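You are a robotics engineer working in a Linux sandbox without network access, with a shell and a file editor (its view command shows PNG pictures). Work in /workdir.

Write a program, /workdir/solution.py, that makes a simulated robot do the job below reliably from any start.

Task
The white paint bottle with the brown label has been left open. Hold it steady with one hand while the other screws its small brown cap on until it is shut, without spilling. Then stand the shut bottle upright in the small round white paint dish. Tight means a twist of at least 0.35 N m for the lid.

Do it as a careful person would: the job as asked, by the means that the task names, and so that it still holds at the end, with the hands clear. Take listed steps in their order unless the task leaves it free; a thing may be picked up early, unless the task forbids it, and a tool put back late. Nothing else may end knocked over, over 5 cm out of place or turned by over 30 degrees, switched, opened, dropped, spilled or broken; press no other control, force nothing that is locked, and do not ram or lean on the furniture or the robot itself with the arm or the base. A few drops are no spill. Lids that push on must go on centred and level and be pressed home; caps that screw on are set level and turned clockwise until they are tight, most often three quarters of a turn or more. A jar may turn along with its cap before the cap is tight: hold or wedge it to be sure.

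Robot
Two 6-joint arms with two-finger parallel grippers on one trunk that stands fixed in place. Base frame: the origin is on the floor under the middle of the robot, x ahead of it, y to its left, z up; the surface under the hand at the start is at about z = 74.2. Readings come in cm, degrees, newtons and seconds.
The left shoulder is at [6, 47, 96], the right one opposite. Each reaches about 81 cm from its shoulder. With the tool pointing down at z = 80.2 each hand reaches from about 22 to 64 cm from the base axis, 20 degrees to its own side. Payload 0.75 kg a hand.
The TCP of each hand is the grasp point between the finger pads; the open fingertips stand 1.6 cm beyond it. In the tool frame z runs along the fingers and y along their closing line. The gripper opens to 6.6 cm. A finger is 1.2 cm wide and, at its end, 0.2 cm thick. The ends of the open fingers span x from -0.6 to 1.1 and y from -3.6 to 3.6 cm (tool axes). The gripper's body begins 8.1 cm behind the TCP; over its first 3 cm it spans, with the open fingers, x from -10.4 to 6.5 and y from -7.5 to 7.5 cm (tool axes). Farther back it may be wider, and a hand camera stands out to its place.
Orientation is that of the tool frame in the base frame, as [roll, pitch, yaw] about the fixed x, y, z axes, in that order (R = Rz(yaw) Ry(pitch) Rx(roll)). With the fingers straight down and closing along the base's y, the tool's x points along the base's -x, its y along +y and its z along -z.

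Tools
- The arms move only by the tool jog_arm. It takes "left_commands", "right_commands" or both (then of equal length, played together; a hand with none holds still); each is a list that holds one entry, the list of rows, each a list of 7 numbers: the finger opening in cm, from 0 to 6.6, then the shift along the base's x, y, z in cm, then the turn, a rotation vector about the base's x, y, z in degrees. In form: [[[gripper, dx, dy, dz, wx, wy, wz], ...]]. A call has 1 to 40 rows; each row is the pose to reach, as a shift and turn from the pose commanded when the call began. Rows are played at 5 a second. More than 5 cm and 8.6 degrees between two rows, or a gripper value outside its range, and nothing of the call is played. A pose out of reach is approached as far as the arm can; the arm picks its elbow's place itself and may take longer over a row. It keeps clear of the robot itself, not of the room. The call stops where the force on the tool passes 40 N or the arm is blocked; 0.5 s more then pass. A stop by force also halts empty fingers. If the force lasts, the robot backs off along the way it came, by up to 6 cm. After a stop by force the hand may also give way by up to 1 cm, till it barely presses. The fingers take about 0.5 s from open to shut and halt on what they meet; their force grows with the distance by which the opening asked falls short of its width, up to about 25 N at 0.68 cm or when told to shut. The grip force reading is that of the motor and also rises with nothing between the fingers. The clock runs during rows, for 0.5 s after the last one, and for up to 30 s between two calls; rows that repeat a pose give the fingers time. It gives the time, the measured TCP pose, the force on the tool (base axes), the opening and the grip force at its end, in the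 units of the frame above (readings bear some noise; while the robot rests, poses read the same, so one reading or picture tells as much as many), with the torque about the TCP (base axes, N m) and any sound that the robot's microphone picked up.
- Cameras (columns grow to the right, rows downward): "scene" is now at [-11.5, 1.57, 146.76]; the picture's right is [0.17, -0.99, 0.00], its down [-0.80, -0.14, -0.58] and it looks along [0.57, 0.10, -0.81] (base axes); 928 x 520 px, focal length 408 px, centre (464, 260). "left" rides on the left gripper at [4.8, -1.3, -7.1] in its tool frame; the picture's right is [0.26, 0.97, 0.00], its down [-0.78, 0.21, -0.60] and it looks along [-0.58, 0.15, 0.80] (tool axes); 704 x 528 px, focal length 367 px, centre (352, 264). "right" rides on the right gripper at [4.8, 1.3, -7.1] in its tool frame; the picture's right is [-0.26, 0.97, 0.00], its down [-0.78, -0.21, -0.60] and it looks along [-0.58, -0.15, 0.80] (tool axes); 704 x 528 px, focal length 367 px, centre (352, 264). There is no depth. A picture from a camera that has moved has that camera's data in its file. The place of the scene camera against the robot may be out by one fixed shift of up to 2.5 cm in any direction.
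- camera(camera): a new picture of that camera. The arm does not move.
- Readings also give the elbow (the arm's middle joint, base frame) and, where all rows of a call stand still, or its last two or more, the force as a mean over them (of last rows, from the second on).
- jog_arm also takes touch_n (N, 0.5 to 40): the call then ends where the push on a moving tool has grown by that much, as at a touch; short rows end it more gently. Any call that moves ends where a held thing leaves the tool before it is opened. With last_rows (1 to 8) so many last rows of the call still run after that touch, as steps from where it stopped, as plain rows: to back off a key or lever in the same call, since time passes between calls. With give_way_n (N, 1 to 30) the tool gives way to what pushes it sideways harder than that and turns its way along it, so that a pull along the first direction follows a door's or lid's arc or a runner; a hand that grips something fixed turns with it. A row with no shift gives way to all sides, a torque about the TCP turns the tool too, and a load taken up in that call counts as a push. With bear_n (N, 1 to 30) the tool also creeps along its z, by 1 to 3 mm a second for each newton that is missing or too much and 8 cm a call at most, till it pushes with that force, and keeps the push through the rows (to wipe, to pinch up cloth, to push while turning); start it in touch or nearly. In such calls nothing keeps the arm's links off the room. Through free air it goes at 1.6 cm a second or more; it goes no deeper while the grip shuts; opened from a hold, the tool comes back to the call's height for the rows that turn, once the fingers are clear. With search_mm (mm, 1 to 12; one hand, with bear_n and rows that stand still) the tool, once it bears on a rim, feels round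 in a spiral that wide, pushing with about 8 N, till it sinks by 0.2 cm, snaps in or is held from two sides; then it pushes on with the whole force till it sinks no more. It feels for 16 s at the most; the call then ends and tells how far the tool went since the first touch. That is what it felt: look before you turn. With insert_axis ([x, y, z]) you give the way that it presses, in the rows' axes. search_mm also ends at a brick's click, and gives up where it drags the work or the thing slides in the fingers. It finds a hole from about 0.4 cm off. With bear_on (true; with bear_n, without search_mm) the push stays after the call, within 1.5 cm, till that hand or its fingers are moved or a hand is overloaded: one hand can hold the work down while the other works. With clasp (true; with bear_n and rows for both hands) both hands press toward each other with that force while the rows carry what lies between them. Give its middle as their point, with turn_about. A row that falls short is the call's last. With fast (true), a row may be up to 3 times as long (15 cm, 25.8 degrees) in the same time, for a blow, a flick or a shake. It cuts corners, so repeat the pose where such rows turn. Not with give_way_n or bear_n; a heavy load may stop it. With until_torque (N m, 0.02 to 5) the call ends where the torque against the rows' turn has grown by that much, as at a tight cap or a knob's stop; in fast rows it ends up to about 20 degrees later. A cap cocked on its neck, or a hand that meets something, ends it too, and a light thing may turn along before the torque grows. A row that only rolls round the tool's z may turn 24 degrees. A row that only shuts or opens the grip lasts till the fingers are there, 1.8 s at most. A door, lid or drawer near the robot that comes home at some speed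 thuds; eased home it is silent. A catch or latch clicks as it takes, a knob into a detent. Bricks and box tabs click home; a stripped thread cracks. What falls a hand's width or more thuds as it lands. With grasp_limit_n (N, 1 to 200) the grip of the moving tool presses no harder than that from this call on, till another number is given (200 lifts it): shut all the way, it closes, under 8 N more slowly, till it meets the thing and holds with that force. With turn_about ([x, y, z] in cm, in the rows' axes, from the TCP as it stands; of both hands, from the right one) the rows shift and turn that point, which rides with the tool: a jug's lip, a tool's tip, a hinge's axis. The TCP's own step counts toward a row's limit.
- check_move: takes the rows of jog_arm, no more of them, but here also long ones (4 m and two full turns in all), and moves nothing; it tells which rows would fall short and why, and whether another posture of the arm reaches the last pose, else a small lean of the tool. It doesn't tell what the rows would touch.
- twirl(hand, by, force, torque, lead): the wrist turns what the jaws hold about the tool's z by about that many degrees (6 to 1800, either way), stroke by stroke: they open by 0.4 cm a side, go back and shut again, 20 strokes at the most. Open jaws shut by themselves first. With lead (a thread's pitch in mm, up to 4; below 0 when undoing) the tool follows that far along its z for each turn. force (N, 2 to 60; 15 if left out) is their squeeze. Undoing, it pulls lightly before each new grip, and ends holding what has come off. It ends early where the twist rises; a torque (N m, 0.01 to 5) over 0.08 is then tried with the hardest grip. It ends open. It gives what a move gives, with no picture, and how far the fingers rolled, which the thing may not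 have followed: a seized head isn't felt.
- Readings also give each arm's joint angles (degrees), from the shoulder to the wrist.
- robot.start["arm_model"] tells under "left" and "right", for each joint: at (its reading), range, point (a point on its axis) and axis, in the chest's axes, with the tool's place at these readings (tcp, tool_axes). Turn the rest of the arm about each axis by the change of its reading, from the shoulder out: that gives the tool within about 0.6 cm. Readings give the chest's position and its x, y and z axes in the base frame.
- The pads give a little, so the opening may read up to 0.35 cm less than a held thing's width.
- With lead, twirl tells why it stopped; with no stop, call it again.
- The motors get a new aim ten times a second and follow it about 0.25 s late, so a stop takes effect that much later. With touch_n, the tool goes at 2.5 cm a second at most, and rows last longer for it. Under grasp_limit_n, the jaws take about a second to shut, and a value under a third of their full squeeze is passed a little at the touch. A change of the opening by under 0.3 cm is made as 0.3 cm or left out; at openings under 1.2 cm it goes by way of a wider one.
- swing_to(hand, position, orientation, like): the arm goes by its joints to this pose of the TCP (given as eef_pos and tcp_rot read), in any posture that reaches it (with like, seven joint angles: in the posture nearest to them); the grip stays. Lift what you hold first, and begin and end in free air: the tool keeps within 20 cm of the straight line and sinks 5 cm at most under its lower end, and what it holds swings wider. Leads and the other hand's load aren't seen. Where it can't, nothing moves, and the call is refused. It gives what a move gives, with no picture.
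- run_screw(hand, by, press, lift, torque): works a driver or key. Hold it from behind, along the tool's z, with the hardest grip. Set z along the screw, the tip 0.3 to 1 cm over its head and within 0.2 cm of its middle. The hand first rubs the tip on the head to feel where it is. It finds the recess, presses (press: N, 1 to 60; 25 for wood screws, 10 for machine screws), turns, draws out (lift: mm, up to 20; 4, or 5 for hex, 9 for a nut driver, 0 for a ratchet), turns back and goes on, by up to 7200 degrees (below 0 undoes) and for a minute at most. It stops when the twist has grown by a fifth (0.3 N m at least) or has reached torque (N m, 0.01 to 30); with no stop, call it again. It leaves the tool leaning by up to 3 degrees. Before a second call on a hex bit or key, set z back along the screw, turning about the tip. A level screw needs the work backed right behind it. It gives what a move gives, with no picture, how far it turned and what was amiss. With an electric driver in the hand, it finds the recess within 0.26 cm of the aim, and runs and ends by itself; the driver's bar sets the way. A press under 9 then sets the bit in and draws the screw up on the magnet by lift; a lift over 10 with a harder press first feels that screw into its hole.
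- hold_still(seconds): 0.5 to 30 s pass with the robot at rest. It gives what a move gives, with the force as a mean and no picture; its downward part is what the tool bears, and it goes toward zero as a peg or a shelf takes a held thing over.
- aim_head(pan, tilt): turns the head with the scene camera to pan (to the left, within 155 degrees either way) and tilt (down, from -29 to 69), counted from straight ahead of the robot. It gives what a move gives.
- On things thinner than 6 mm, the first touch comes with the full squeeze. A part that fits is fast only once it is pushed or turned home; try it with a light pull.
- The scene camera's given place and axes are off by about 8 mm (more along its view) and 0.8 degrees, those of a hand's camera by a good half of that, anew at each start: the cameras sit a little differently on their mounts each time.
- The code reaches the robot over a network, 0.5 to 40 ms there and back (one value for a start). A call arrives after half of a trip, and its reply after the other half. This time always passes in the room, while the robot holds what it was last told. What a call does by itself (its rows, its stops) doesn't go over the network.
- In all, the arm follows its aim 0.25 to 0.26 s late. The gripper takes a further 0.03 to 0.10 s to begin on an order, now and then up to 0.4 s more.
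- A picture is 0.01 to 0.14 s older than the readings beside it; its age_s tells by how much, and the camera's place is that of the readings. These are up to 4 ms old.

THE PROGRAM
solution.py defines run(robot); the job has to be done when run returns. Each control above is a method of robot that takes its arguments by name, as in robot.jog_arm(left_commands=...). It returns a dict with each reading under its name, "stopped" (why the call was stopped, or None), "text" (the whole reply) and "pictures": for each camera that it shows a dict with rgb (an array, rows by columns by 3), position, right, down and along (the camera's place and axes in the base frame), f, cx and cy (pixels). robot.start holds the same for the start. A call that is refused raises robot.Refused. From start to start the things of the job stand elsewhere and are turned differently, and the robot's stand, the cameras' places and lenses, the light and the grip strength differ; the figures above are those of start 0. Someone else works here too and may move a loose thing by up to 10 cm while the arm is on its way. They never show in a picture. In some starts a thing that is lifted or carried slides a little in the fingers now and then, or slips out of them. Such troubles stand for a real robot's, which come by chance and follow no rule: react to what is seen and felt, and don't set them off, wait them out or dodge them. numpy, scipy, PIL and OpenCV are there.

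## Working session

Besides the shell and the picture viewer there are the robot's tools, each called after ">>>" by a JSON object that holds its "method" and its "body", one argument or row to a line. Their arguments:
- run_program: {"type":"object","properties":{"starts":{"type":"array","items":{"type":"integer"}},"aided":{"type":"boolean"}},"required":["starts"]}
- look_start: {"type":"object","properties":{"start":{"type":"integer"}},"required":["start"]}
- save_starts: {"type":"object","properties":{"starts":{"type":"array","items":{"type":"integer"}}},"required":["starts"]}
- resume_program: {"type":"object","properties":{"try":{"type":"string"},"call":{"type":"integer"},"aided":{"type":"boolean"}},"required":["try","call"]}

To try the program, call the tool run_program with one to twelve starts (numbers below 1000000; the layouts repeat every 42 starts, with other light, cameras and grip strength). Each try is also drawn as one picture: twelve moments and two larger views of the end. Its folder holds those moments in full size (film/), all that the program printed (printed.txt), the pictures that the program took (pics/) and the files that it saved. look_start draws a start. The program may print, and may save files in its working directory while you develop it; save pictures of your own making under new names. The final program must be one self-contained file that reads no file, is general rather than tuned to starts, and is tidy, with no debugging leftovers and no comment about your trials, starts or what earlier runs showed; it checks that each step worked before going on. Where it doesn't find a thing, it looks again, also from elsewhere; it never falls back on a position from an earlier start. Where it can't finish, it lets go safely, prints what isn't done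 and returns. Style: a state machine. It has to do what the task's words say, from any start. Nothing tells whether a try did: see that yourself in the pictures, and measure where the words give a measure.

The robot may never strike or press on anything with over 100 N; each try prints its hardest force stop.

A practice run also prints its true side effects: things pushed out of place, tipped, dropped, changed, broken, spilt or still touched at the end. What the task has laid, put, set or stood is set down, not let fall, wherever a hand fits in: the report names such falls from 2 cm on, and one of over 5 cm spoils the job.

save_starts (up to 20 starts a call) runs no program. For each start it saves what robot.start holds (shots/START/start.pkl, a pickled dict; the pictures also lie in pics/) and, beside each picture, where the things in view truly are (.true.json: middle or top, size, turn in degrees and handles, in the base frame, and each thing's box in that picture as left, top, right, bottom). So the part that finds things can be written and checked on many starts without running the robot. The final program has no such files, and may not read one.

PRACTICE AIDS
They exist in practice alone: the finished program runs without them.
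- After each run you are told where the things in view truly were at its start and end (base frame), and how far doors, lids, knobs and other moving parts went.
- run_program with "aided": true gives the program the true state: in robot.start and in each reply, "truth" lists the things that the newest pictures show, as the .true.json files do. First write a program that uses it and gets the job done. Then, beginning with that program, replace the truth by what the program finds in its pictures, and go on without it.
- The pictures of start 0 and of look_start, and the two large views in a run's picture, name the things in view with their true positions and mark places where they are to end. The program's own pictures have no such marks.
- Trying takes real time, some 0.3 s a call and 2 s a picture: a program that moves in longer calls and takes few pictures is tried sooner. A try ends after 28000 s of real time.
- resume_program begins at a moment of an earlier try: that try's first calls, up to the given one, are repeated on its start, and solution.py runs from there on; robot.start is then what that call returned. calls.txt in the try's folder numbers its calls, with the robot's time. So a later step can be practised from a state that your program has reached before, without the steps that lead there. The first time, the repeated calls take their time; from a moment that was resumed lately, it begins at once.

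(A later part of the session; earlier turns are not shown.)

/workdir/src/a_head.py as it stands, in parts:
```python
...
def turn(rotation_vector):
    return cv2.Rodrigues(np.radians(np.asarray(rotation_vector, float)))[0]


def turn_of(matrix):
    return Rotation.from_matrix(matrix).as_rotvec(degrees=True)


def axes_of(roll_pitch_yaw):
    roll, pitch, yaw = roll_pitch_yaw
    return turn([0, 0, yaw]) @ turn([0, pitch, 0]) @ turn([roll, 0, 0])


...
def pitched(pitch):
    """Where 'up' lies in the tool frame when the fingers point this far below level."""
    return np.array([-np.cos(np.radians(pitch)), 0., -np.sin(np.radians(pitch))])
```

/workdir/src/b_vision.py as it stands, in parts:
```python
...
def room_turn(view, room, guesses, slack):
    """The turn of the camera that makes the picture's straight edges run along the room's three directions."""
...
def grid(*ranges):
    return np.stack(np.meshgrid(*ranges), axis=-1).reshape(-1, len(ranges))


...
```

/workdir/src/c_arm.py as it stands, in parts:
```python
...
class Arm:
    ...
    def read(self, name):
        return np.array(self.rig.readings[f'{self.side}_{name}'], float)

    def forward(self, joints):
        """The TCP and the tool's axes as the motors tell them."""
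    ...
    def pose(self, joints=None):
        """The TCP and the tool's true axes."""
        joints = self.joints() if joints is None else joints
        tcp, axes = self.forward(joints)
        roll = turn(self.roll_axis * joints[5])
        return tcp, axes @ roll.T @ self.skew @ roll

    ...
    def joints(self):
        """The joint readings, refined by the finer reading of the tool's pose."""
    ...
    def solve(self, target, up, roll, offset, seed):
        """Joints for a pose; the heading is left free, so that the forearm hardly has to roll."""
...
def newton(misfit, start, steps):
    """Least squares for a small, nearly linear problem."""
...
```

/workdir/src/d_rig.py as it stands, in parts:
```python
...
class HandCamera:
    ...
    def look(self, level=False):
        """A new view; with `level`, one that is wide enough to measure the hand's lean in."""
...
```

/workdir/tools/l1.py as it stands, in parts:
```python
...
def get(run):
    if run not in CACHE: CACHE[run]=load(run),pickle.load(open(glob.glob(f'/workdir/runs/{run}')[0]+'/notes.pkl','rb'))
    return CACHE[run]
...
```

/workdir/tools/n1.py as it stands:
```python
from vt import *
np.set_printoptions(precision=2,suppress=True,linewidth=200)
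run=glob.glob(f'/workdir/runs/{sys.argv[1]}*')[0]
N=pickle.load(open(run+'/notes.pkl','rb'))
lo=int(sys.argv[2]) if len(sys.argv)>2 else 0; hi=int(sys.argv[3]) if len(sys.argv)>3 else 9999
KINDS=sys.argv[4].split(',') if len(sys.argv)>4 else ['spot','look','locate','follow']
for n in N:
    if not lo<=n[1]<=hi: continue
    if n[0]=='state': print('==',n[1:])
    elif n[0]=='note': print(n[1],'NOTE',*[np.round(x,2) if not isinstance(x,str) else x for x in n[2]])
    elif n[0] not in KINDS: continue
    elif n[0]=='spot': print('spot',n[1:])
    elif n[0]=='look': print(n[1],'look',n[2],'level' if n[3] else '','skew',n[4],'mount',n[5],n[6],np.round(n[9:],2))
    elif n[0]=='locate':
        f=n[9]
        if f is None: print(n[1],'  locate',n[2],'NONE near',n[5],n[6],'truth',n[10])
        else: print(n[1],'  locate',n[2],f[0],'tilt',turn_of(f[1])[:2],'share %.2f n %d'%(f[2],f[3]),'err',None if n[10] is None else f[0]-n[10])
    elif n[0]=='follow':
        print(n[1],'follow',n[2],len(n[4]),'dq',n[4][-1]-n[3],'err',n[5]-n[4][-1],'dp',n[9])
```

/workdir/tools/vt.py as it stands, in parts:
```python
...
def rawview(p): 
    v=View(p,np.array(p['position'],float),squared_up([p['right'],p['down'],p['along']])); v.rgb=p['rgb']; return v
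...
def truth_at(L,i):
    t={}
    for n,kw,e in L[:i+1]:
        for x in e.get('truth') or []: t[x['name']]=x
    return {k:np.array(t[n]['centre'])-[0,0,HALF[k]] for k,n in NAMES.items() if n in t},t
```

View /workdir/view/a.png

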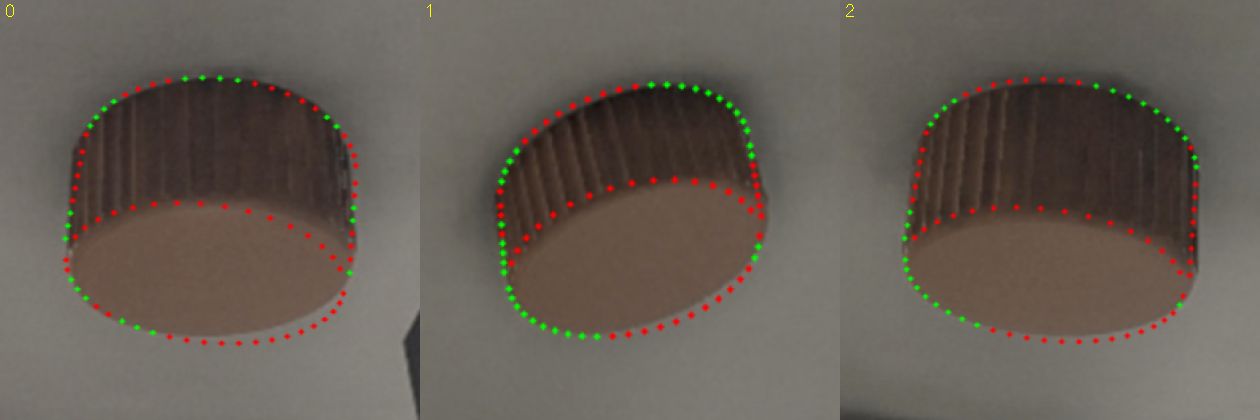

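```bash
cd /workdir/tools && for r in 8 13 4 6; do echo start $r; python3 n1.py 021_start$r 0 80 look | grep level | cut -c1-48 | tr '\n' ';' | sed 's/look//g;s/level skew//g'; echo; done; cat > /tmp/x.py <<'EOF'
import sys; sys.path.insert(0,'/workdir/tools')
from l1 import *
for run in sorted(glob.glob('/workdir/runs/02[01]*')):
    run=run.split('/')[-1]; L,N=get(run)
    p=[e['pictures']['scene'] for n,k,e in L if n=='camera' and 'scene' in e['pictures']][0]
    v=rawview(p); c=room_turn(v,np.eye(3),grid([0],[0],np.arange(-45.,45)),np.array([1,1,100]))
    print(run,c,-turn_of(turn(c))[2])
EOF
python3 /tmp/x.py
```

```text
start 8
7  left  [-3.38  0.09  5.8 ] mount;12  left  [-3.06  0.08  6.42] moun;14  left  [4.24 0.13 7.14] mount [;16  left  [8.48 0.21 3.57] mount [;32  left  [7.73 2.15 0.51] mount [;34  left  [4.15 1.8  1.32] mount [;45  left  [ 3.78 -1.22  2.87] moun;50  left  [3.66 1.22 2.59] mount [;52  left  [0.88 2.8  3.14] mount [;65  left  [-2.14  0.81  6.83] moun;70  left  [-3.07  0.08  6.38] moun;72  left  [-1.8   0.05  7.25] moun;
start 13
7  left  [-2.13  2.28  2.27] mount;11  left  [-2.7   2.09  1.97] moun;15  left  [-2.35  2.2   2.27] moun;17  left  [2.23 2.27 2.57] mount [;19  left  [4.46 2.28 0.22] mount [;33  left  [ 4.5   3.02 -1.58] moun;35  left  [ 6.    2.38 -0.53] moun;48  left  [ 2.74  0.19 -0.65] moun;56  left  [-2.25  2.21  2.2 ] moun;61  left  [-2.18  2.07  2.4 ] moun;63  left  [-1.26  2.11  2.87] moun;72  right  [ 0.63  1.29 -5.8 ] mou;74  left  [-1.92  2.16  2.49] moun;
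start 4
7  left  [ 0.93 -0.09 -4.44] mount;12  left  [ 1.31  0.23 -4.43] moun;14  left  [-2.79  0.14 -4.85] moun;16  left  [-4.8   0.12 -2.64] moun;32  left  [ 1.16  0.04 -4.49] moun;34  left  [ 0.02  0.34 -4.84] moun;43  right  [ 0.54 -3.12 -5.44] mou;45  left  [ 1.69  0.28 -3.63] moun;
start 6
7  left  [ 0.29  1.43 -0.98] mount;12  left  [ 0.21  1.68 -0.88] moun;14  left  [ 0.51  1.6  -0.87] moun;16  left  [ 0.51  1.66 -1.23] moun;30  left  [ 0.17  1.63 -0.95] moun;32  left  [ 0.35  1.67 -0.75] moun;41  right  [-0.2  -0.24 -3.76] mou;43  left  [ 0.23  1.69 -0.97] moun;
020_start0 [ -0.27   0.61 -44.88] 44.8805105879108
020_start16 [ -0.25   0.05 -45.43] 45.42551567298151
020_start19 [ -0.62   0.38 -45.77] 45.76741648225439
020_start29 [ -0.13   0.16 -44.38] 44.37532742799112
020_start5 [ -0.26   0.64 -45.53] 45.52855044595408
020_start7 [ -0.42   0.2  -44.02] 44.019905963794926
021_start11 [  0.6   -0.09 -44.31] 44.30766819780509
021_start12 [ -0.06   0.31 -44.98] 44.978492400618045
021_start13 [ 0.3   0.39 44.62] -44.6224008165655
021_start4 [-0.04 -0.5  44.27] -44.27436856351795
021_start5 [ -0.26   0.69 -45.5 ] 45.501319002875036
021_start6 [  0.47   0.24 -44.7 ] 44.703587263260786
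021_start8 [  0.16   0.63 -44.02] 44.016846682547154
021_start9 [ -0.17   0.53 -45.3 ] 45.295922448878656
```

```bash
cd /workdir/tools && cat > j1.py <<'EOF'
# joint offset model against logged levelling results
from l1 import *
class R: pass
def arm_of(L,side):
    r=R(); r.readings=dict(L[0][2]); return Arm(r,side)
SL=np.array([1,1,1,4,4,4,.6,.6,.6])
for run in [r.split('/')[-1] for a in sys.argv[1:] for r in sorted(glob.glob(f'/workdir/runs/{a}*'))]:
    L,N=get(run)
    for side in ('left','right'):
        arm=arm_of(L,side)
        S=[n for n in N if n[0]=='look' and n[2]==side and n[3]]
        if len(S)<3: continue
        def res(x,n): return turn_of(arm.forward(n[7]+x[:6])[1]@turn(x[6:])@n[8][1].T)
        x=least_squares(lambda x:np.r_[np.concatenate([res(x,n) for n in S])/.3,x/SL],np.zeros(9),loss='soft_l1').x
        x=least_squares(lambda x:np.r_[np.concatenate([res(x,n) for n in S])/.3,.3*x/SL],x,loss='cauchy').x
        r=np.array([np.linalg.norm(res(x,n)) for n in S])
        e0,e1=[],[]
        for n,rr in zip(S,r):
            m=[m for m in N if m[0]=='locate' and m[1]==n[1] and m[9] is not None and m[10] is not None and m[9][2]>.6]
            if m and rr<.8:
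                e=m[0][9][0]-m[0][10]; e0.append(e); e1.append(e+arm.forward(n[7]+x[:6]*[0,0,0,1,1,1])[0]-arm.forward(n[7])[0])
        print(run[2:],side[0],x.round(1),'res med %.2f'%np.median(r),'bad',[(n[1],round(float(a),1)) for n,a in zip(S,r) if a>.8],'pos rms %.2f -> %.2f'%(np.sqrt((np.array(e0)[:,:2]**2).sum(1).mean()),np.sqrt((np.array(e1)[:,:2]**2).sum(1).mean())))
EOF
python3 j1.py 020 021
```

```text
0_start0 l [ 0.5 -0.1 -0.1 -1.9  0.1 -1.3  0.1  0.   0. ] res med 0.09 bad [] pos rms 0.54 -> 0.57
0_start0 r [-0.1 -0.2 -0.2  0.3 -2.6  2.1 -0.  -0.1  0. ] res med 0.07 bad [] pos rms 0.76 -> 0.79
0_start16 l [-1.1  0.   0.   2.2  1.3 -3.4 -0.  -0.4  0.1] res med 0.13 bad [] pos rms 0.98 -> 1.00
0_start16 r [ 0.9  0.3  0.3 -1.8  3.  -0.3 -0.2  0.  -0. ] res med 0.09 bad [] pos rms 0.82 -> 0.96
0_start19 l [-0.9 -0.2 -0.2  0.9 -0.6 -4.3 -0.1  0.1  0.1] res med 0.09 bad [] pos rms 0.40 -> 0.26
0_start19 r [ 0.9 -0.2 -0.2 -0.  -0.4  1.7 -0.5  0.1  0. ] res med 0.06 bad [] pos rms 0.37 -> 0.28
0_start29 l [ 0.6 -0.  -0.   1.3 -0.5 -0.2  0.3 -0.4  0. ] res med 0.22 bad [] pos rms 0.37 -> 0.44
0_start29 r [-1.3  0.1  0.1  2.5 -1.   1.6 -0.1  0.1  0. ] res med 0.13 bad [] pos rms 0.24 -> 0.64
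0_start5 l [-1.1  0.   0.   1.7 -1.4 -1.4 -0.3  0.   0. ] res med 0.11 bad [] pos rms 0.65 -> 0.43
0_start7 l [ 1.  -0.2 -0.2  0.4 -0.7  1.8 -0.1 -0.2 -0. ] res med 0.14 bad [] pos rms 0.35 -> 0.28Traceback (most recent call last):
  File "/workdir/tools/j1.py", line 22, in <module>
    print(run[2:],side[0],x.round(1),'res med %.2f'%np.median(r),'bad',[(n[1],round(float(a),1)) for n,a in zip(S,r) if a>.8],'pos rms %.2f -> %.2f'%(np.sqrt((np.array(e0)[:,:2]**2).sum(1).mean()),np.sqrt((np.array(e1)[:,:2]**2).sum(1).mean())))
                                                                                                                                                               ~~~~~~~~~~~~^^^^^^
IndexError: too many indices for array: array is 1-dimensional, but 2 were indexed
```

```bash
cd /workdir/tools && python3 - <<'EOF'
s=open('j1.py').read()
s=s.replace("        print(run[2:]","""        if not e0: continue
        print(run[2:]""")
open('j1.py','w').write(s)
EOF
python3 j1.py 021; python3 n1.py 021_start8 0 30 locate | cut -c1-130;  python3 n1.py 021_start4 0 30 locate | cut -c1-130
```

```text
1_start11 l [ 1.2  0.   0.  -1.9  0.5 -2.2 -0.  -0.2  0. ] res med 0.10 bad [] pos rms 0.73 -> 0.63
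1_start11 r [-0.6 -0.  -0.  -0.3 -0.6  1.5 -0.2  0.1  0. ] res med 0.06 bad [] pos rms 0.32 -> 0.29
1_start12 l [-0.1 -0.2 -0.2  0.1  0.2  2.3  0.   0.1 -0.1] res med 0.10 bad [] pos rms 0.33 -> 0.37
1_start12 r [-0.9  0.3  0.3  2.9  0.7  1.   0.  -0.1  0. ] res med 0.12 bad [] pos rms 0.46 -> 1.29
1_start13 l [ 0.7 -0.2 -0.2 -3.8  3.8  1.1  0.1 -1.2 -0. ] res med 0.14 bad [(33, 7.6), (35, 7.5), (48, 5.9), (149, 1.5)] pos rms 1.13 -> 1.53
1_start13 r [ 1.1  0.2  0.2 -3.4  0.6 -1.8 -0.1  0.3 -0. ] res med 0.07 bad [] pos rms 0.36 -> 0.87
1_start4 l [-1.9 -0.1 -0.1  3.5  0.3  0.2 -0.3 -0.  -0. ] res med 0.13 bad [(482, 0.9)] pos rms 1.24 -> 1.21
1_start4 r [ 2.  -0.1 -0.1 -3.9 -2.6 -0.2  0.4 -0.2 -0. ] res med 0.11 bad [] pos rms 1.07 -> 1.75
1_start5 l [-1.2 -0.1 -0.1  1.6 -0.9 -1.4 -0.2 -0.2  0. ] res med 0.11 bad [(33, 1.1)] pos rms 0.67 -> 0.42
1_start5 r [-0.2  0.1  0.1  2.4 -0.2 -2.2 -0.1 -0.  -0. ] res med 0.08 bad [] pos rms 0.21 -> 0.78
1_start6 l [ 0.4  0.2  0.2 -0.1  1.1  1.2  0.1  0.1 -0. ] res med 0.12 bad [] pos rms 0.58 -> 0.69
1_start6 r [ 0.1 -0.1 -0.1 -1.1 -0.1 -2.6 -0.5 -0.  -0.1] res med 0.09 bad [] pos rms 0.27 -> 0.47
1_start8 l [  2.4  -0.9  -0.9  -6.4  31.8   0.2   4.7 -29.3  -0.2] res med 1.56 bad [(7, 4.0), (32, 4.8), (34, 4.5), (45, 2.9), (50, 2.5), (52, 4.1), (65, 3.2), (231, 5.5), (242, 3.0)] pos rms 2.41 -> 9.77
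1_start8 r [-1.3  0.   0.   1.2 -1.3 -3.7  0.1 -0.  -0.1] res med 0.07 bad [] pos rms 0.44 -> 0.36
1_start9 l [ 0.2  0.7  0.7 -2.8 -0.7  0.7 -0.1 -0.4 -0. ] res med 0.11 bad [] pos rms 0.91 -> 0.87
1_start9 r [-0.1 -0.1 -0.1  0.5 -1.2 -1.7 -0.  -0.  -0. ] res med 0.10 bad [] pos rms 0.42 -> 0.28
== (0, 'survey', 0.0)
4   locate dish [ 42.56 -19.19  77.99] tilt [ 0. -0.] share 1.00 n 90 err [-1.74 -1.79  3.74]
7   locate dish [ 43.8  -16.47  75.21] tilt [-0. -0.] share 1.00 n 90 err [-0.5   0.93  0.96]
9   locate dish [ 42.56 -19.31  78.03] tilt [-0. -0.] share 1.00 n 90 err [-1.74 -1.91  3.78]
9   locate bottle [49.24  1.98 76.44] tilt [-0. -0.] share 0.72 n 46 err [-1.76  1.48  2.24]
9   locate cap NONE near [51.21  1.92 90.  ] 2 truth [61.5  9.2 74.2]
9   locate cap [62.77 10.78 73.59] tilt [0. 0.] share 0.80 n 64 err [ 1.27  1.58 -0.61]
== (9, 'bring_bottle', 16.2)
== (9, 'work_spot', 16.2)
12   locate bottle [50.69  0.83 74.54] tilt [-0. -0.] share 0.83 n 53 err [-0.31  0.33  0.34]
14   locate bottle [52.62  2.55 74.68] tilt [-0. -0.] share 0.88 n 70 err [1.62 2.05 0.48]
16   locate bottle [53.61  3.84 74.65] tilt [0. 0.] share 0.72 n 39 err [2.61 3.34 0.45]
== (18, 'work_spot', 36.2)
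== (28, 'fetch_cap', 63.2)
== (0, 'survey', 0.0)
4   locate dish [ 25.94 -13.15  75.93] tilt [-0.  0.] share 0.84 n 76 err [1.04 2.25 1.68]
7   locate dish [ 25.17 -15.33  74.92] tilt [-0.  0.] share 0.74 n 67 err [0.27 0.07 0.67]
9   locate dish [ 25.83 -13.    76.03] tilt [-0.  0.] share 0.83 n 75 err [0.93 2.4  1.78]
9   locate bottle [47.54 -4.33 75.38] tilt [-0. -0.] share 0.73 n 47 err [-0.36  0.57  1.18]
9   locate cap NONE near [48.53 -4.36 90.  ] 2 truth [50.9  5.7 74.2]
9   locate cap [51.56  6.52 73.94] tilt [-0.  0.] share 0.80 n 64 err [ 0.66  0.82 -0.26]
== (9, 'bring_bottle', 14.7)
== (9, 'work_spot', 14.7)
12   locate bottle [48.01 -5.09 74.4 ] tilt [-0. -0.] share 0.80 n 51 err [ 0.11 -0.19  0.2 ]
14   locate bottle [47.03 -6.07 74.24] tilt [-0. -0.] share 0.82 n 63 err [-0.87 -1.17  0.04]
16   locate bottle [46.12 -6.52 74.14] tilt [ 0. -0.] share 0.70 n 35 err [-1.78 -1.62 -0.06]
== (18, 'work_spot', 35.3)
== (28, 'fetch_cap', 57.9)
```

```bash
cd /workdir/tools && python3 - <<'EOF'
s=open('j1.py').read()
s=s.replace("e0,e1=[],[]","e0,e1,e2=[],[],[]; q0=arm.solve(np.array([38,.2*arm.shoulder[1],85]),pitched(80),0,np.zeros(3),arm.joints()); W=x[:6]*[0,0,0,1,1,1]; d0=arm.forward(q0+W)[0]-arm.forward(q0)[0]; xb=W.copy(); xb[:3]=newton(lambda c:arm.forward(q0+W+np.r_[c,0,0,0])[0]-arm.forward(q0)[0],np.zeros(3),3)")
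s=s.replace("e1.append(e+arm.forward(n[7]+x[:6]*[0,0,0,1,1,1])[0]-arm.forward(n[7])[0])","e1.append(e+arm.forward(n[7]+x[:6])[0]-arm.forward(n[7])[0]); e2.append(e+arm.forward(n[7]+xb)[0]-arm.forward(n[7])[0])")
a=s.index("        print(run[2:]")
s=s[:a]+"        print(run[2:],side[0],x[:6].round(1),xb[:3].round(1),'rms',np.array([np.sqrt((np.array(e)[:,:2]**2).sum(1).mean()) for e in (e0,e1,e2)]),'z',np.array([np.sqrt((np.array(e)[:,2]**2).mean()) for e in (e0,e1,e2)]))\n"
open('j2.py','w').write(s)
EOF
python3 j2.py 020 021
```

```text
0_start0 l [ 0.5 -0.1 -0.1 -1.9  0.1 -1.3] [ 0.6  0.  -0.1] rms [0.54 0.34 0.33] z [0.41 0.46 0.41]
0_start0 r [-0.1 -0.2 -0.2  0.3 -2.6  2.1] [-0.1 -0.9  1.7] rms [0.76 0.92 0.68] z [0.4  0.59 0.28]
0_start16 l [-1.1  0.   0.   2.2  1.3 -3.4] [-0.7  0.5 -0.9] rms [0.98 0.54 0.36] z [0.4  0.24 0.37]
0_start16 r [ 0.9  0.3  0.3 -1.8  3.  -0.3] [ 0.6  1.  -2. ] rms [0.82 1.48 0.82] z [0.83 0.18 0.9 ]
0_start19 l [-0.9 -0.2 -0.2  0.9 -0.6 -4.3] [-0.3 -0.2  0.4] rms [0.4  0.91 0.46] z [0.18 0.39 0.14]
0_start19 r [ 0.9 -0.2 -0.2 -0.  -0.4  1.7] [ 0.  -0.1  0.3] rms [0.37 0.58 0.36] z [0.15 0.39 0.14]
0_start29 l [ 0.6 -0.  -0.   1.3 -0.5 -0.2] [-0.4 -0.2  0.3] rms [0.37 0.95 0.35] z [0.35 0.24 0.31]
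0_start29 r [-1.3  0.1  0.1  2.5 -1.   1.6] [-0.8 -0.3  0.7] rms [0.24 0.37 0.17] z [0.24 0.11 0.15]
0_start5 l [-1.1  0.   0.   1.7 -1.4 -1.4] [-0.5 -0.5  0.9] rms [0.65 0.86 0.47] z [0.3  0.33 0.23]
0_start7 l [ 1.  -0.2 -0.2  0.4 -0.7  1.8] [-0.1 -0.2  0.5] rms [0.35 1.   0.39] z [0.36 0.32 0.28]
1_start11 l [ 1.2  0.   0.  -1.9  0.5 -2.2] [ 0.6  0.2 -0.3] rms [0.73 0.8  0.42] z [0.43 0.36 0.42]
1_start11 r [-0.6 -0.  -0.  -0.3 -0.6  1.5] [ 0.1 -0.2  0.4] rms [0.32 0.77 0.3 ] z [0.25 0.31 0.23]
1_start12 l [-0.1 -0.2 -0.2  0.1  0.2  2.3] [-0.   0.1 -0.2] rms [0.33 0.3  0.31] z [0.38 0.54 0.38]
1_start12 r [-0.9  0.3  0.3  2.9  0.7  1. ] [-0.9  0.2 -0.4] rms [0.46 0.57 0.51] z [0.53 0.08 0.52]
1_start13 l [ 0.7 -0.2 -0.2 -3.8  3.8  1.1] [ 1.2  1.3 -2.6] rms [1.13 1.23 0.4 ] z [0.81 0.44 0.71]
1_start13 r [ 1.1  0.2  0.2 -3.4  0.6 -1.8] [ 1.1  0.2 -0.4] rms [0.36 0.51 0.3 ] z [0.65 0.38 0.63]
1_start4 l [-1.9 -0.1 -0.1  3.5  0.3  0.2] [-1.1  0.1 -0.2] rms [1.24 0.76 0.34] z [0.3  0.32 0.3 ]
1_start4 r [ 2.  -0.1 -0.1 -3.9 -2.6 -0.2] [ 1.2 -0.9  1.8] rms [1.07 0.34 1.03] z [0.47 0.6  0.38]
1_start5 l [-1.2 -0.1 -0.1  1.6 -0.9 -1.4] [-0.5 -0.3  0.6] rms [0.67 0.95 0.47] z [0.36 0.49 0.31]
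1_start5 r [-0.2  0.1  0.1  2.4 -0.2 -2.2] [-0.7 -0.1  0.2] rms [0.21 0.64 0.23] z [0.38 0.3  0.35]
1_start6 l [ 0.4  0.2  0.2 -0.1  1.1  1.2] [ 0.   0.4 -0.8] rms [0.58 0.98 0.54] z [0.64 0.27 0.57]
1_start6 r [ 0.1 -0.1 -0.1 -1.1 -0.1 -2.6] [ 0.3 -0.   0.1] rms [0.27 0.35 0.26] z [0.34 0.47 0.33]
1_start8 l [ 2.4 -0.9 -0.9 -6.4 31.8  0.2] [  2.6  13.6 -24.3] rms [2.41 8.82 3.51] z [0.47 4.78 5.35]
1_start8 r [-1.3  0.   0.   1.2 -1.3 -3.7] [-0.4 -0.4  0.9] rms [0.44 1.05 0.4 ] z [0.22 0.23 0.16]
1_start9 l [ 0.2  0.7  0.7 -2.8 -0.7  0.7] [ 0.9 -0.2  0.5] rms [0.91 0.81 0.48] z [0.58 0.62 0.62]
1_start9 r [-0.1 -0.1 -0.1  0.5 -1.2 -1.7] [-0.1 -0.4  0.8] rms [0.42 0.36 0.36] z [0.41 0.6  0.35]
```

```bash
cd /workdir && cat > solution.py <<'EOF'
def run(robot):
    def show(tag):
        r=robot.camera(camera='right')
        print(tag,[(t['name'][:5],t['centre'],t.get('tilt')) for t in r['truth'] if t['name'] in('sepia wash bottle','paint dish')])
    def go(gs,**k):
        r=robot.jog_arm(right_commands=[[[g,0,0,0,0,0,0] for g in gs]],**k); print(gs,k,r['clock'],r['right_finger_gap'],r['right_grip_force']); show('')
    go([2.9,2.9,3.3,3.3,3.7,4.1,4.5])
    for rep in range(2):
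        go([0]*5,grasp_limit_n=200); go([4.4]*3)
    for lim in (20,12):
        go([0]*3,grasp_limit_n=lim); go([4.4]*3)
EOF
```

```text
(no output)
```

>>> {"method": "resume_program", "body": {
  "try": "021_start13",
  "call": 170,
  "aided": true
}}

```text
start 13: the program ran to its end; ended at 319 s after 18 calls; force stops 0; side effects: none; picture: runs/025_start13/film.png
truly, at the start (base frame, cm): sepia wash bottle middle [45.4, 10.6, 82.6], turned 121.0 degrees; paint dish middle [35.2, -11.3, 75.4], turned -166.0 degrees; flatbed scanner scan button middle [40.4, -26.3, 83.5], slid to -0.0 (shut 0.0, open 0.2); lid middle [54.4, 9.2, 75.0], turned -45.0 degrees; scanner lid middle [67.8, -28.2, 85.0], turned to -0.0 degrees (shut 0.0, open 80.0)
truly, at the end (base frame, cm): sepia wash bottle middle [35.0, -11.0, 83.0], turned 81.0 degrees; paint dish middle [35.0, -11.1, 75.4], turned -166.0 degrees; lid middle [35.0, -11.0, 91.0], turned 0.0 degrees; flatbed scanner scan button middle [40.4, -26.3, 83.5], slid to -0.0 (shut 0.0, open 0.2); scanner lid middle [67.8, -28.2, 85.0], turned to -0.0 degrees (shut 0.0, open 80.0)
truly, parts that move: flatbed scanner scan button slides from 0 (shut) to 2 (open) mm: -0 at the start, -0 to -0 on the way, -0 at the end; scanner lid turns from 0 (shut) to 80 (open) degrees: -0 at the start, -0 to -0 on the way, -0 at the end
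[2.9, 2.9, 3.3, 3.3, 3.7, 4.1, 4.5] {} 306.7 4.51 0.1
 [('sepia', [34.4, -10.7, 83.0], 0), ('paint', [35.1, -11.2, 75.4], 0)]
[0, 0, 0, 0, 0] {'grasp_limit_n': 200} 308.4 3.22 33.0
 [('sepia', [34.7, -10.8, 83.1], 2), ('paint', [35.1, -11.2, 75.4], 0)]
[4.4, 4.4, 4.4] {} 309.8 4.42 0.1
 [('sepia', [35.5, -11.4, 83.0], 1), ('paint', [35.1, -11.2, 75.4], 0)]
[0, 0, 0, 0, 0] {'grasp_limit_n': 200} 311.5 3.22 33.2
 [('sepia', [35.2, -11.2, 83.1], 3), ('paint', [35.1, -11.2, 75.4], 0)]
[4.4, 4.4, 4.4] {} 312.9 4.42 0.2
 [('sepia', [34.4, -10.5, 83.0], 1), ('paint', [35.0, -11.1, 75.4], 0)]
[0, 0, 0] {'grasp_limit_n': 20} 314.4 3.2 19.5
 [('sepia', [35.0, -10.9, 83.0], 0), ('paint', [35.0, -11.1, 75.4], 0)]
[4.4, 4.4, 4.4] {} 315.7 4.42 0.1
 [('sepia', [35.5, -11.4, 83.0], 1), ('paint', [35.0, -11.1, 75.4], 0)]
[0, 0, 0] {'grasp_limit_n': 12} 317.9 3.24 10.0
 [('sepia', [34.9, -11.0, 83.0], 0), ('paint', [35.0, -11.1, 75.4], 0)]
[4.4, 4.4, 4.4] {} 319.2 4.44 0.0
 [('sepia', [35.0, -11.0, 83.0], 0), ('paint', [35.0, -11.1, 75.4], 0)]
```

```bash
cd /workdir && cat > solution.py <<'EOF'
import numpy as np
def run(robot):
    def where():
        r=robot.camera(camera='right')
        return np.array([t['centre'] for t in r['truth'] if t['name']=='lid'][0])
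    def go(gs,dz=0,**k):
        return robot.jog_arm(right_commands=[[[g,0,0,dz,0,0,0] for g in gs]],**k)
    def soft():
        go([0]*5,grasp_limit_n=5); go([4.4]*3)
    def steps():
        go([2.9]*5); go([3.3]*5); go([4.4]*3)
    def quick(): go([4.4]*3)
    soft(); home=where(); print('first',home)
    def trial(name,force,how,n=4):
        out=[]
        for _ in range(n):
            r=go([0]*3,grasp_limit_n=force); a=where(); how(); b=where(); out.append(round(float(np.linalg.norm((b-a)[:2])),1))
        print(name,force,r['right_finger_gap'],r['right_grip_force'],r['right_eef_pos'][2],out)
    trial('soft',200,soft); trial('steps',200,steps); trial('quick',12,quick); trial('quick',16,quick)
    go([4.4]*3,1.2); go([4.4]*3,-.6); trial('quick higher',200,quick)
    go([4.4]*3,-2.0); go([4.4]*3,.6); trial('quick lower',200,quick)
EOF
```

```text
(no output)
```

>>> {"method": "resume_program", "body": {
  "try": "021_start13",
  "call": 170,
  "aided": true
}}

```text
start 13: the program ran to its end; ended at 398 s after 115 calls; force stops 0; side effects: wash bottle/cap is still touched; picture: runs/026_start13/film.png
truly, at the start (base frame, cm): sepia wash bottle middle [45.4, 10.6, 82.6], turned 121.0 degrees; paint dish middle [35.2, -11.3, 75.4], turned -166.0 degrees; flatbed scanner scan button middle [40.4, -26.3, 83.5], slid to -0.0 (shut 0.0, open 0.2); lid middle [54.4, 9.2, 75.0], turned -45.0 degrees; scanner lid middle [67.8, -28.2, 85.0], turned to -0.0 degrees (shut 0.0, open 80.0)
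truly, at the end (base frame, cm): sepia wash bottle middle [34.2, -11.0, 83.0], turned 83.0 degrees; paint dish middle [34.9, -11.0, 75.4], turned -166.0 degrees; lid middle [34.2, -11.0, 91.0], turned 2.0 degrees; flatbed scanner scan button middle [40.4, -26.3, 83.5], slid to -0.0 (shut 0.0, open 0.2); scanner lid middle [67.8, -28.2, 85.0], turned to -0.0 degrees (shut 0.0, open 80.0)
truly, parts that move: flatbed scanner scan button slides from 0 (shut) to 2 (open) mm: -0 at the start, -0 to -0 on the way, -0 at the end; scanner lid turns from 0 (shut) to 80 (open) degrees: -0 at the start, -0 to -0 on the way, -0 at the end
first [ 35.3 -11.3  91. ]
soft 200 3.22 32.9 92.38 [0.5, 0.5, 0.5, 0.6]
steps 200 3.2 32.8 92.41 [0.5, 0.6, 0.5, 0.6]
quick 12 3.27 10.3 92.4 [0.6, 0.6, 0.5, 0.4]
quick 16 3.27 15.4 92.44 [0.6, 0.4, 0.5, 0.5]
quick higher 200 3.22 33.4 92.84 [0.6, 0.5, 0.5, 0.5]
quick lower 200 3.2 33.1 92.0 [0.5, 0.6, 0.6, 0.6]
```

```bash
cd /workdir && cat > solution.py <<'EOF'
import numpy as np
def run(robot):
    def where():
        r=robot.camera(camera='right')
        t=[t for t in r['truth'] if t['name']=='lid'][0]
        return t['centre'],t['tilt'],t.get('turn')
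    def go(gs,d=(0,0,0),w=0,**k):
        r=robot.jog_arm(right_commands=[[[g,*d,0,0,w] for g in gs]],**k)
        print(gs[-1],d,w,k,'tcp',r['right_eef_pos'],r['right_finger_gap'],r['right_grip_force'],'lid',where())
    go([4.4]*3)
    go([4.4]*3,(0,0,1.2)); go([4.4]*3,(0,0,.3)); go([4.4]*3,(0,0,-1.5)); go([4.4]*3,(0,0,-1.))
    go([4.4]*3,(0,0,1.))
    go([0]*3); go([4.4]*3)
    go([4.4]*3,w=8); go([4.4]*3,w=8)
    go([0]*3); go([4.4]*3)
    go([0]*3); go([4.4]*3)
EOF
```

```text
(no output)
```

>>> {"method": "resume_program", "body": {
  "try": "021_start13",
  "call": 170,
  "aided": true
}}

```text
start 13: the program ran to its end; ended at 322 s after 28 calls; force stops 0; side effects: wash bottle/cap is still touched; picture: runs/027_start13/film.png
truly, at the start (base frame, cm): sepia wash bottle middle [45.4, 10.6, 82.6], turned 121.0 degrees; paint dish middle [35.2, -11.3, 75.4], turned -166.0 degrees; flatbed scanner scan button middle [40.4, -26.3, 83.5], slid to -0.0 (shut 0.0, open 0.2); lid middle [54.4, 9.2, 75.0], turned -45.0 degrees; scanner lid middle [67.8, -28.2, 85.0], turned to -0.0 degrees (shut 0.0, open 80.0)
truly, at the end (base frame, cm): sepia wash bottle middle [35.4, -11.8, 83.1], turned 80.0 degrees; paint dish middle [35.3, -11.4, 75.4], turned -166.0 degrees; lid middle [35.1, -11.6, 91.0], turned 0.0 degrees; flatbed scanner scan button middle [40.4, -26.3, 83.5], slid to -0.0 (shut 0.0, open 0.2); scanner lid middle [67.8, -28.2, 85.0], turned to -0.0 degrees (shut 0.0, open 80.0)
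truly, parts that move: flatbed scanner scan button slides from 0 (shut) to 2 (open) mm: -0 at the start, -0 to -0 on the way, -0 at the end; scanner lid turns from 0 (shut) to 80 (open) degrees: -0 at the start, -0 to -0 on the way, -0 at the end
4.4 (0, 0, 0) 0 {} tcp [34.55, -10.95, 92.35] 4.39 0.4 lid ([35.4, -11.4, 91.0], 0, None)
4.4 (0, 0, 1.2) 0 {} tcp [34.51, -11.03, 92.86] 4.39 0.1 lid ([35.3, -11.4, 91.1], 3, None)
4.4 (0, 0, 0.3) 0 {} tcp [34.56, -10.95, 93.24] 4.39 0.0 lid ([35.3, -11.4, 91.1], 3, None)
4.4 (0, 0, -1.5) 0 {} tcp [34.75, -10.73, 92.78] 4.39 0.2 lid ([35.4, -11.4, 91.1], 3, None)
4.4 (0, 0, -1.0) 0 {} tcp [34.72, -10.76, 92.14] 4.39 0.2 lid ([35.2, -11.5, 91.1], 3, None)
4.4 (0, 0, 1.0) 0 {} tcp [34.46, -11.06, 92.14] 4.39 1.0 lid ([35.0, -11.8, 91.1], 4, None)
0 (0, 0, 0) 0 {} tcp [34.33, -11.03, 92.21] 3.24 32.6 lid ([34.4, -11.4, 91.1], 5, None)
4.4 (0, 0, 0) 0 {} tcp [34.38, -10.98, 92.24] 4.44 0.1 lid ([35.0, -11.6, 91.1], 3, None)
4.4 (0, 0, 0) 8 {} tcp [34.38, -10.94, 92.61] 4.44 0.1 lid ([35.1, -11.4, 91.1], 3, None)
4.4 (0, 0, 0) 8 {} tcp [34.43, -10.94, 92.71] 4.44 0.5 lid ([35.2, -11.3, 91.1], 3, None)
0 (0, 0, 0) 0 {} tcp [34.38, -10.93, 92.84] 3.29 32.9 lid ([34.6, -11.2, 91.2], 5, None)
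4.4 (0, 0, 0) 0 {} tcp [34.42, -10.94, 92.85] 4.39 0.2 lid ([35.1, -11.6, 91.0], 3, None)
0 (0, 0, 0) 0 {} tcp [34.49, -10.85, 92.84] 3.29 33.1 lid ([34.7, -11.3, 91.1], 4, None)
4.4 (0, 0, 0) 0 {} tcp [34.49, -10.85, 92.85] 4.39 0.0 lid ([35.1, -11.6, 91.0], 3, None)
```

```bash
cd /workdir && cat > solution.py <<'EOF'
import numpy as np
def run(robot):
    S={}
    def where():
        r=robot.camera(camera='right')
        t=[t for t in r['truth'] if t['name']=='lid'][0]
        return np.array(t['centre']),t['tilt']
    def go(gs,d=(0,0,0),**k):
        n=len(gs)
        S['r']=r=robot.jog_arm(right_commands=[[[g,*(np.array(d)*min(1,(i+1)/max(n-2,1))).tolist(),0,0,0] for i,g in enumerate(gs)]],**k); return r
    def to(p,g,n=8):
        for _ in range(3):
            e=p-np.array(S['r']['right_eef_pos'])
            if np.linalg.norm(e)<.12: break
            go([g]*n,e); n=4
    where()
    for g in (2.9,3.3,3.7,4.2): go([g]*5); where()
    X=np.array([np.cos(np.radians(-131)),np.sin(np.radians(-131)),0])
    def trial(force,deep,dx,n=3):
        out=[]
        for _ in range(n):
            lid=where()[0]; p=lid+[-.35,.1,1.35-deep]-dx*X
            to(p+[0,0,max(0,S['r']['right_eef_pos'][2]-p[2])],5); to(p,5)
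            r=go([0]*4,grasp_limit_n=force); a=where()[0]
            go([3.9]*3); b=where()[0]; m=np.linalg.norm((b-a)[:2])
            out.append(round(float(m),1))
            if m>.2:
                go([3.9]*20,(0,0,3.5+deep)); c,t=where(); out.append(('freed',(c-b).round(1).tolist(),t))
        print(force,deep,dx,r['right_finger_gap'],r['right_grip_force'],out)
    trial(12,0,0); trial(200,0,0); trial(200,.7,0); trial(12,.7,0); trial(200,0,.45); trial(200,.7,.45)
EOF
```

```text
(no output)
```

>>> {"method": "resume_program", "body": {
  "try": "021_start13",
  "call": 170,
  "aided": true
}}

```text
start 13: the program ran to its end; ended at 446 s after 144 calls; force stops 0; side effects: none; picture: runs/028_start13/film.png
truly, at the start (base frame, cm): sepia wash bottle middle [45.4, 10.6, 82.6], turned 121.0 degrees; paint dish middle [35.2, -11.3, 75.4], turned -166.0 degrees; flatbed scanner scan button middle [40.4, -26.3, 83.5], slid to -0.0 (shut 0.0, open 0.2); lid middle [54.4, 9.2, 75.0], turned -45.0 degrees; scanner lid middle [67.8, -28.2, 85.0], turned to -0.0 degrees (shut 0.0, open 80.0)
truly, at the end (base frame, cm): sepia wash bottle middle [36.1, -11.9, 83.0], turned 78.0 degrees; paint dish middle [35.3, -11.4, 75.4], turned -166.0 degrees; lid middle [36.1, -11.9, 91.0], turned -2.0 degrees; flatbed scanner scan button middle [40.4, -26.3, 83.5], slid to -0.0 (shut 0.0, open 0.2); scanner lid middle [67.8, -28.2, 85.0], turned to -0.0 degrees (shut 0.0, open 80.0)
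truly, parts that move: flatbed scanner scan button slides from 0 (shut) to 2 (open) mm: -0 at the start, -0 to -0 on the way, -0 at the end; scanner lid turns from 0 (shut) to 80 (open) degrees: -0 at the start, -0 to -0 on the way, -0 at the end
12 0 0 3.27 9.6 [0.0, 0.3, ('freed', [0.7, -0.6, 0.0], 0), 0.0]
200 0 0 3.2 32.6 [0.0, 0.0, 0.0]
200 0.7 0 3.2 33.1 [0.0, 0.0, 0.1]
12 0.7 0 3.22 9.6 [0.1, 0.0, 0.0]
200 0 0.45 3.22 32.6 [0.0, 0.0, 0.1]
200 0.7 0.45 3.2 33.4 [0.0, 0.0, 0.0]
```

```bash
cd /workdir/tools && cat > /tmp/x.py <<'EOF'
import sys; sys.path.insert(0,'/workdir/tools')
from l1 import *
for run in sorted(glob.glob('/workdir/runs/02[01]*'))+glob.glob('/workdir/runs/019_start10')+glob.glob('/workdir/runs/018_start1'):
    run=run.split('/')[-1]; L,N=get(run)
    st=[n for n in N if n[0]=='state' and n[2]=='stand_in_dish']
    if not st: continue
    i0=st[-1][1]; G=[(i,e) for i,(n,k,e) in enumerate(L) if i>i0 and 'right_commands' in k and e['right_finger_gap']<4]
    if not G: continue
    i,e=G[0]; j,f=G[-1]
    T=lambda i:truth_at(L,i)
    lid=[t for t in T(i)[1].values() if t['name']=='lid'][0]
    turn_=[v for k,v in lid.items() if 'turn' in k or 'yaw' in k]
    A=axes_of(e['right_tcp_rot']); look=[n for n in N if n[0]=='locate' and n[1]<i and n[2]=='cap'][-1]; pose=[n for n in N if n[0]=='look' and n[1]==look[1]][0][8]
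    before=[m for m in range(j) if L[m][0]=='camera'][-1]
    print(run,'gap',sorted(set(g['right_finger_gap'] for _,g in G)),e['right_grip_force'],'cap top in tool',pose[1].T@(look[9][0]+1.6*UP-pose[0]),'rel yaw %.0f'%((turn_[0]-e['right_tcp_rot'][2])%360),'z end-start %.2f'%(f['right_eef_pos'][2]-e['right_eef_pos'][2]),'moved',(T(len(L)-1)[0]['b']-T(before)[0]['b'])[:2])
EOF
python3 /tmp/x.py
```

```text
020_start0 gap [3.23] 25.1 cap top in tool [-0.01 -0.01  0.  ] rel yaw 156 z end-start 0.44 moved [0.  0.1]
020_start16 gap [3.18, 3.2] 33.1 cap top in tool [-0.03  0.01 -0.01] rel yaw 160 z end-start 0.46 moved [ 0.1 -0.3]
020_start19 gap [3.24] 27.0 cap top in tool [ 0.03 -0.03 -0.02] rel yaw 149 z end-start 0.50 moved [0.1 0. ]
020_start29 gap [3.2] 33.1 cap top in tool [-0.01  0.   -0.06] rel yaw 145 z end-start 0.40 moved [-0.1 -0.1]
020_start7 gap [3.23] 32.4 cap top in tool [ 0.27 -0.01 -0.1 ] rel yaw 146 z end-start 0.46 moved [0.1 0. ]
021_start11 gap [3.22] 26.8 cap top in tool [ 0.05 -0.02  0.06] rel yaw 153 z end-start 0.45 moved [0. 0.]
021_start12 gap [3.23] 28.0 cap top in tool [-0.03  0.01 -0.01] rel yaw 157 z end-start 0.45 moved [0. 0.]
021_start13 gap [3.17] 32.8 cap top in tool [ 0.03  0.02 -0.07] rel yaw 131 z end-start 0.30 moved [-12.7  -0.7]
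021_start4 gap [3.26] 30.1 cap top in tool [ 0.05  0.06 -0.27] rel yaw 165 z end-start 0.44 moved [-0.1  0. ]
021_start5 gap [3.27] 32.6 cap top in tool [-0.01 -0.01  0.1 ] rel yaw 172 z end-start 0.43 moved [ 0.1 -0.1]
021_start6 gap [3.18] 29.8 cap top in tool [ 0.04 -0.01 -0.11] rel yaw 154 z end-start 0.34 moved [ 1.5 -0.9]
021_start9 gap [3.23] 33.0 cap top in tool [-0.02  0.04  0.11] rel yaw 158 z end-start 0.34 moved [0.1 0.1]
019_start10 gap [3.22] 33.1 cap top in tool [ 0.02  0.03 -0.04] rel yaw 137 z end-start 0.62 moved [0.1 0.2]
018_start1 gap [3.22] 31.1 cap top in tool [ 0.   -0.03 -0.  ] rel yaw 181 z end-start 0.38 moved [0.  0.1]
```

```bash
cd /workdir && cat > solution.py <<'EOF'
import numpy as np
def run(robot):
    S={}
    def where():
        r=robot.camera(camera='right')
        T={t['name']:t for t in r['truth']}
        return np.array(T['lid']['centre']),T['lid']['tilt']
    def go(gs,d=(0,0,0),w=0,**k):
        n=len(gs)
        S['r']=r=robot.jog_arm(right_commands=[[[g,*(np.array(d)*min(1,(i+1)/max(n-2,1))).tolist(),0,0,w] for i,g in enumerate(gs)]],**k); return r
    def to(p,g,n=8):
        for _ in range(3):
            e=p-np.array(S['r']['right_eef_pos'])
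            if np.linalg.norm(e*[1,1,.5])<.2: break
            go([g]*n,e); n=4
    a=where()[0]; go([3.9]*4); b=where()[0]; go([3.9]*24,(0,0,3.8)); c,t=where(); print('first',b-a,c-b,t)
    def trial(name,close,deep,n=12):
        out=[]; lid=where()[0]
        for i in range(n):
            p=lid+[-.35,.1,1.3-deep]
            to(p+[0,0,max(0,S['r']['right_eef_pos'][2]-p[2])],6.6); to(p,6.6)
            go([6.6]*3,w=2.5 if name!='ramp' else -2.5)
            r=close(); a=where()[0]
            go([4.1]*3); lid=where()[0]; m=np.linalg.norm((lid-a)[:2])
            out.append((r['right_finger_gap'],round(float(m),1)))
            if m>.25:
                go([4.1]*24,(0,0,3.8+deep)); c,t=where(); out.append(('freed',(c-lid).round(1).tolist(),t)); lid=c
        print(name,deep,r['right_grip_force'],out)
    ramp=lambda:go([5,4.2,3.8,3.8,3.45,3.45,3.1,3.1,2.8,2.8,2.8])
    trial('abrupt',lambda:go([0]*5),0); trial('ramp',ramp,0); trial('abrupt',lambda:go([0]*5),.75)
EOF
```

```text
(no output)
```

>>> {"method": "resume_program", "body": {
  "try": "021_start13",
  "call": 170,
  "aided": true
}}

```text
start 13: the program ran to its end; ended at 579 s after 242 calls; force stops 0; side effects: none; picture: runs/029_start13/film.png
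truly, at the start (base frame, cm): sepia wash bottle middle [45.4, 10.6, 82.6], turned 121.0 degrees; paint dish middle [35.2, -11.3, 75.4], turned -166.0 degrees; flatbed scanner scan button middle [40.4, -26.3, 83.5], slid to -0.0 (shut 0.0, open 0.2); lid middle [54.4, 9.2, 75.0], turned -45.0 degrees; scanner lid middle [67.8, -28.2, 85.0], turned to -0.0 degrees (shut 0.0, open 80.0)
truly, at the end (base frame, cm): sepia wash bottle middle [34.1, -11.1, 83.0], turned 73.0 degrees; paint dish middle [34.7, -11.2, 75.4], turned -167.0 degrees; lid middle [34.1, -11.1, 91.0], turned -8.0 degrees; flatbed scanner scan button middle [40.4, -26.3, 83.5], slid to -0.0 (shut 0.0, open 0.2); scanner lid middle [67.8, -28.2, 85.0], turned to -0.0 degrees (shut 0.0, open 80.0)
truly, parts that move: flatbed scanner scan button slides from 0 (shut) to 2 (open) mm: -0 at the start, -0 to -0 on the way, -0 at the end; scanner lid turns from 0 (shut) to 80 (open) degrees: -0 at the start, -0 to -0 on the way, -0 at the end
first [ 0.3 -0.1  0. ] [ 0.6 -0.6  0. ] 0
abrupt 0 32.8 [(3.22, 0.1), (3.24, 0.0), (3.24, 0.0), (3.27, 0.1), (3.27, 0.2), (3.24, 0.4), ('freed', [0.0, 0.0, 0.0], 0), (3.2, 0.0), (3.17, 0.0), (3.2, 0.4), ('freed', [-0.8, 0.3, 0.0], 0), (3.2, 0.4), ('freed', [0.4, 0.0, 0.0], 0), (3.2, 0.2), (3.2, 0.2)]
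ramp 0 28.1 [(3.22, 0.0), (3.22, 0.1), (3.2, 0.1), (3.22, 0.1), (3.27, 0.1), (3.24, 0.5), ('freed', [0.7, 0.4, 0.0], 0), (3.22, 0.1), (3.24, 0.0), (3.24, 0.1), (3.24, 0.0), (3.27, 0.1), (3.27, 0.2)]
abrupt 0.75 32.8 [(3.24, 0.0), (3.24, 0.0), (3.22, 0.1), (3.22, 0.1), (3.2, 0.1), (3.17, 0.2), (3.17, 0.1), (3.2, 0.1), (3.22, 0.1), (3.24, 0.0), (3.24, 0.0), (3.24, 0.1)]
```

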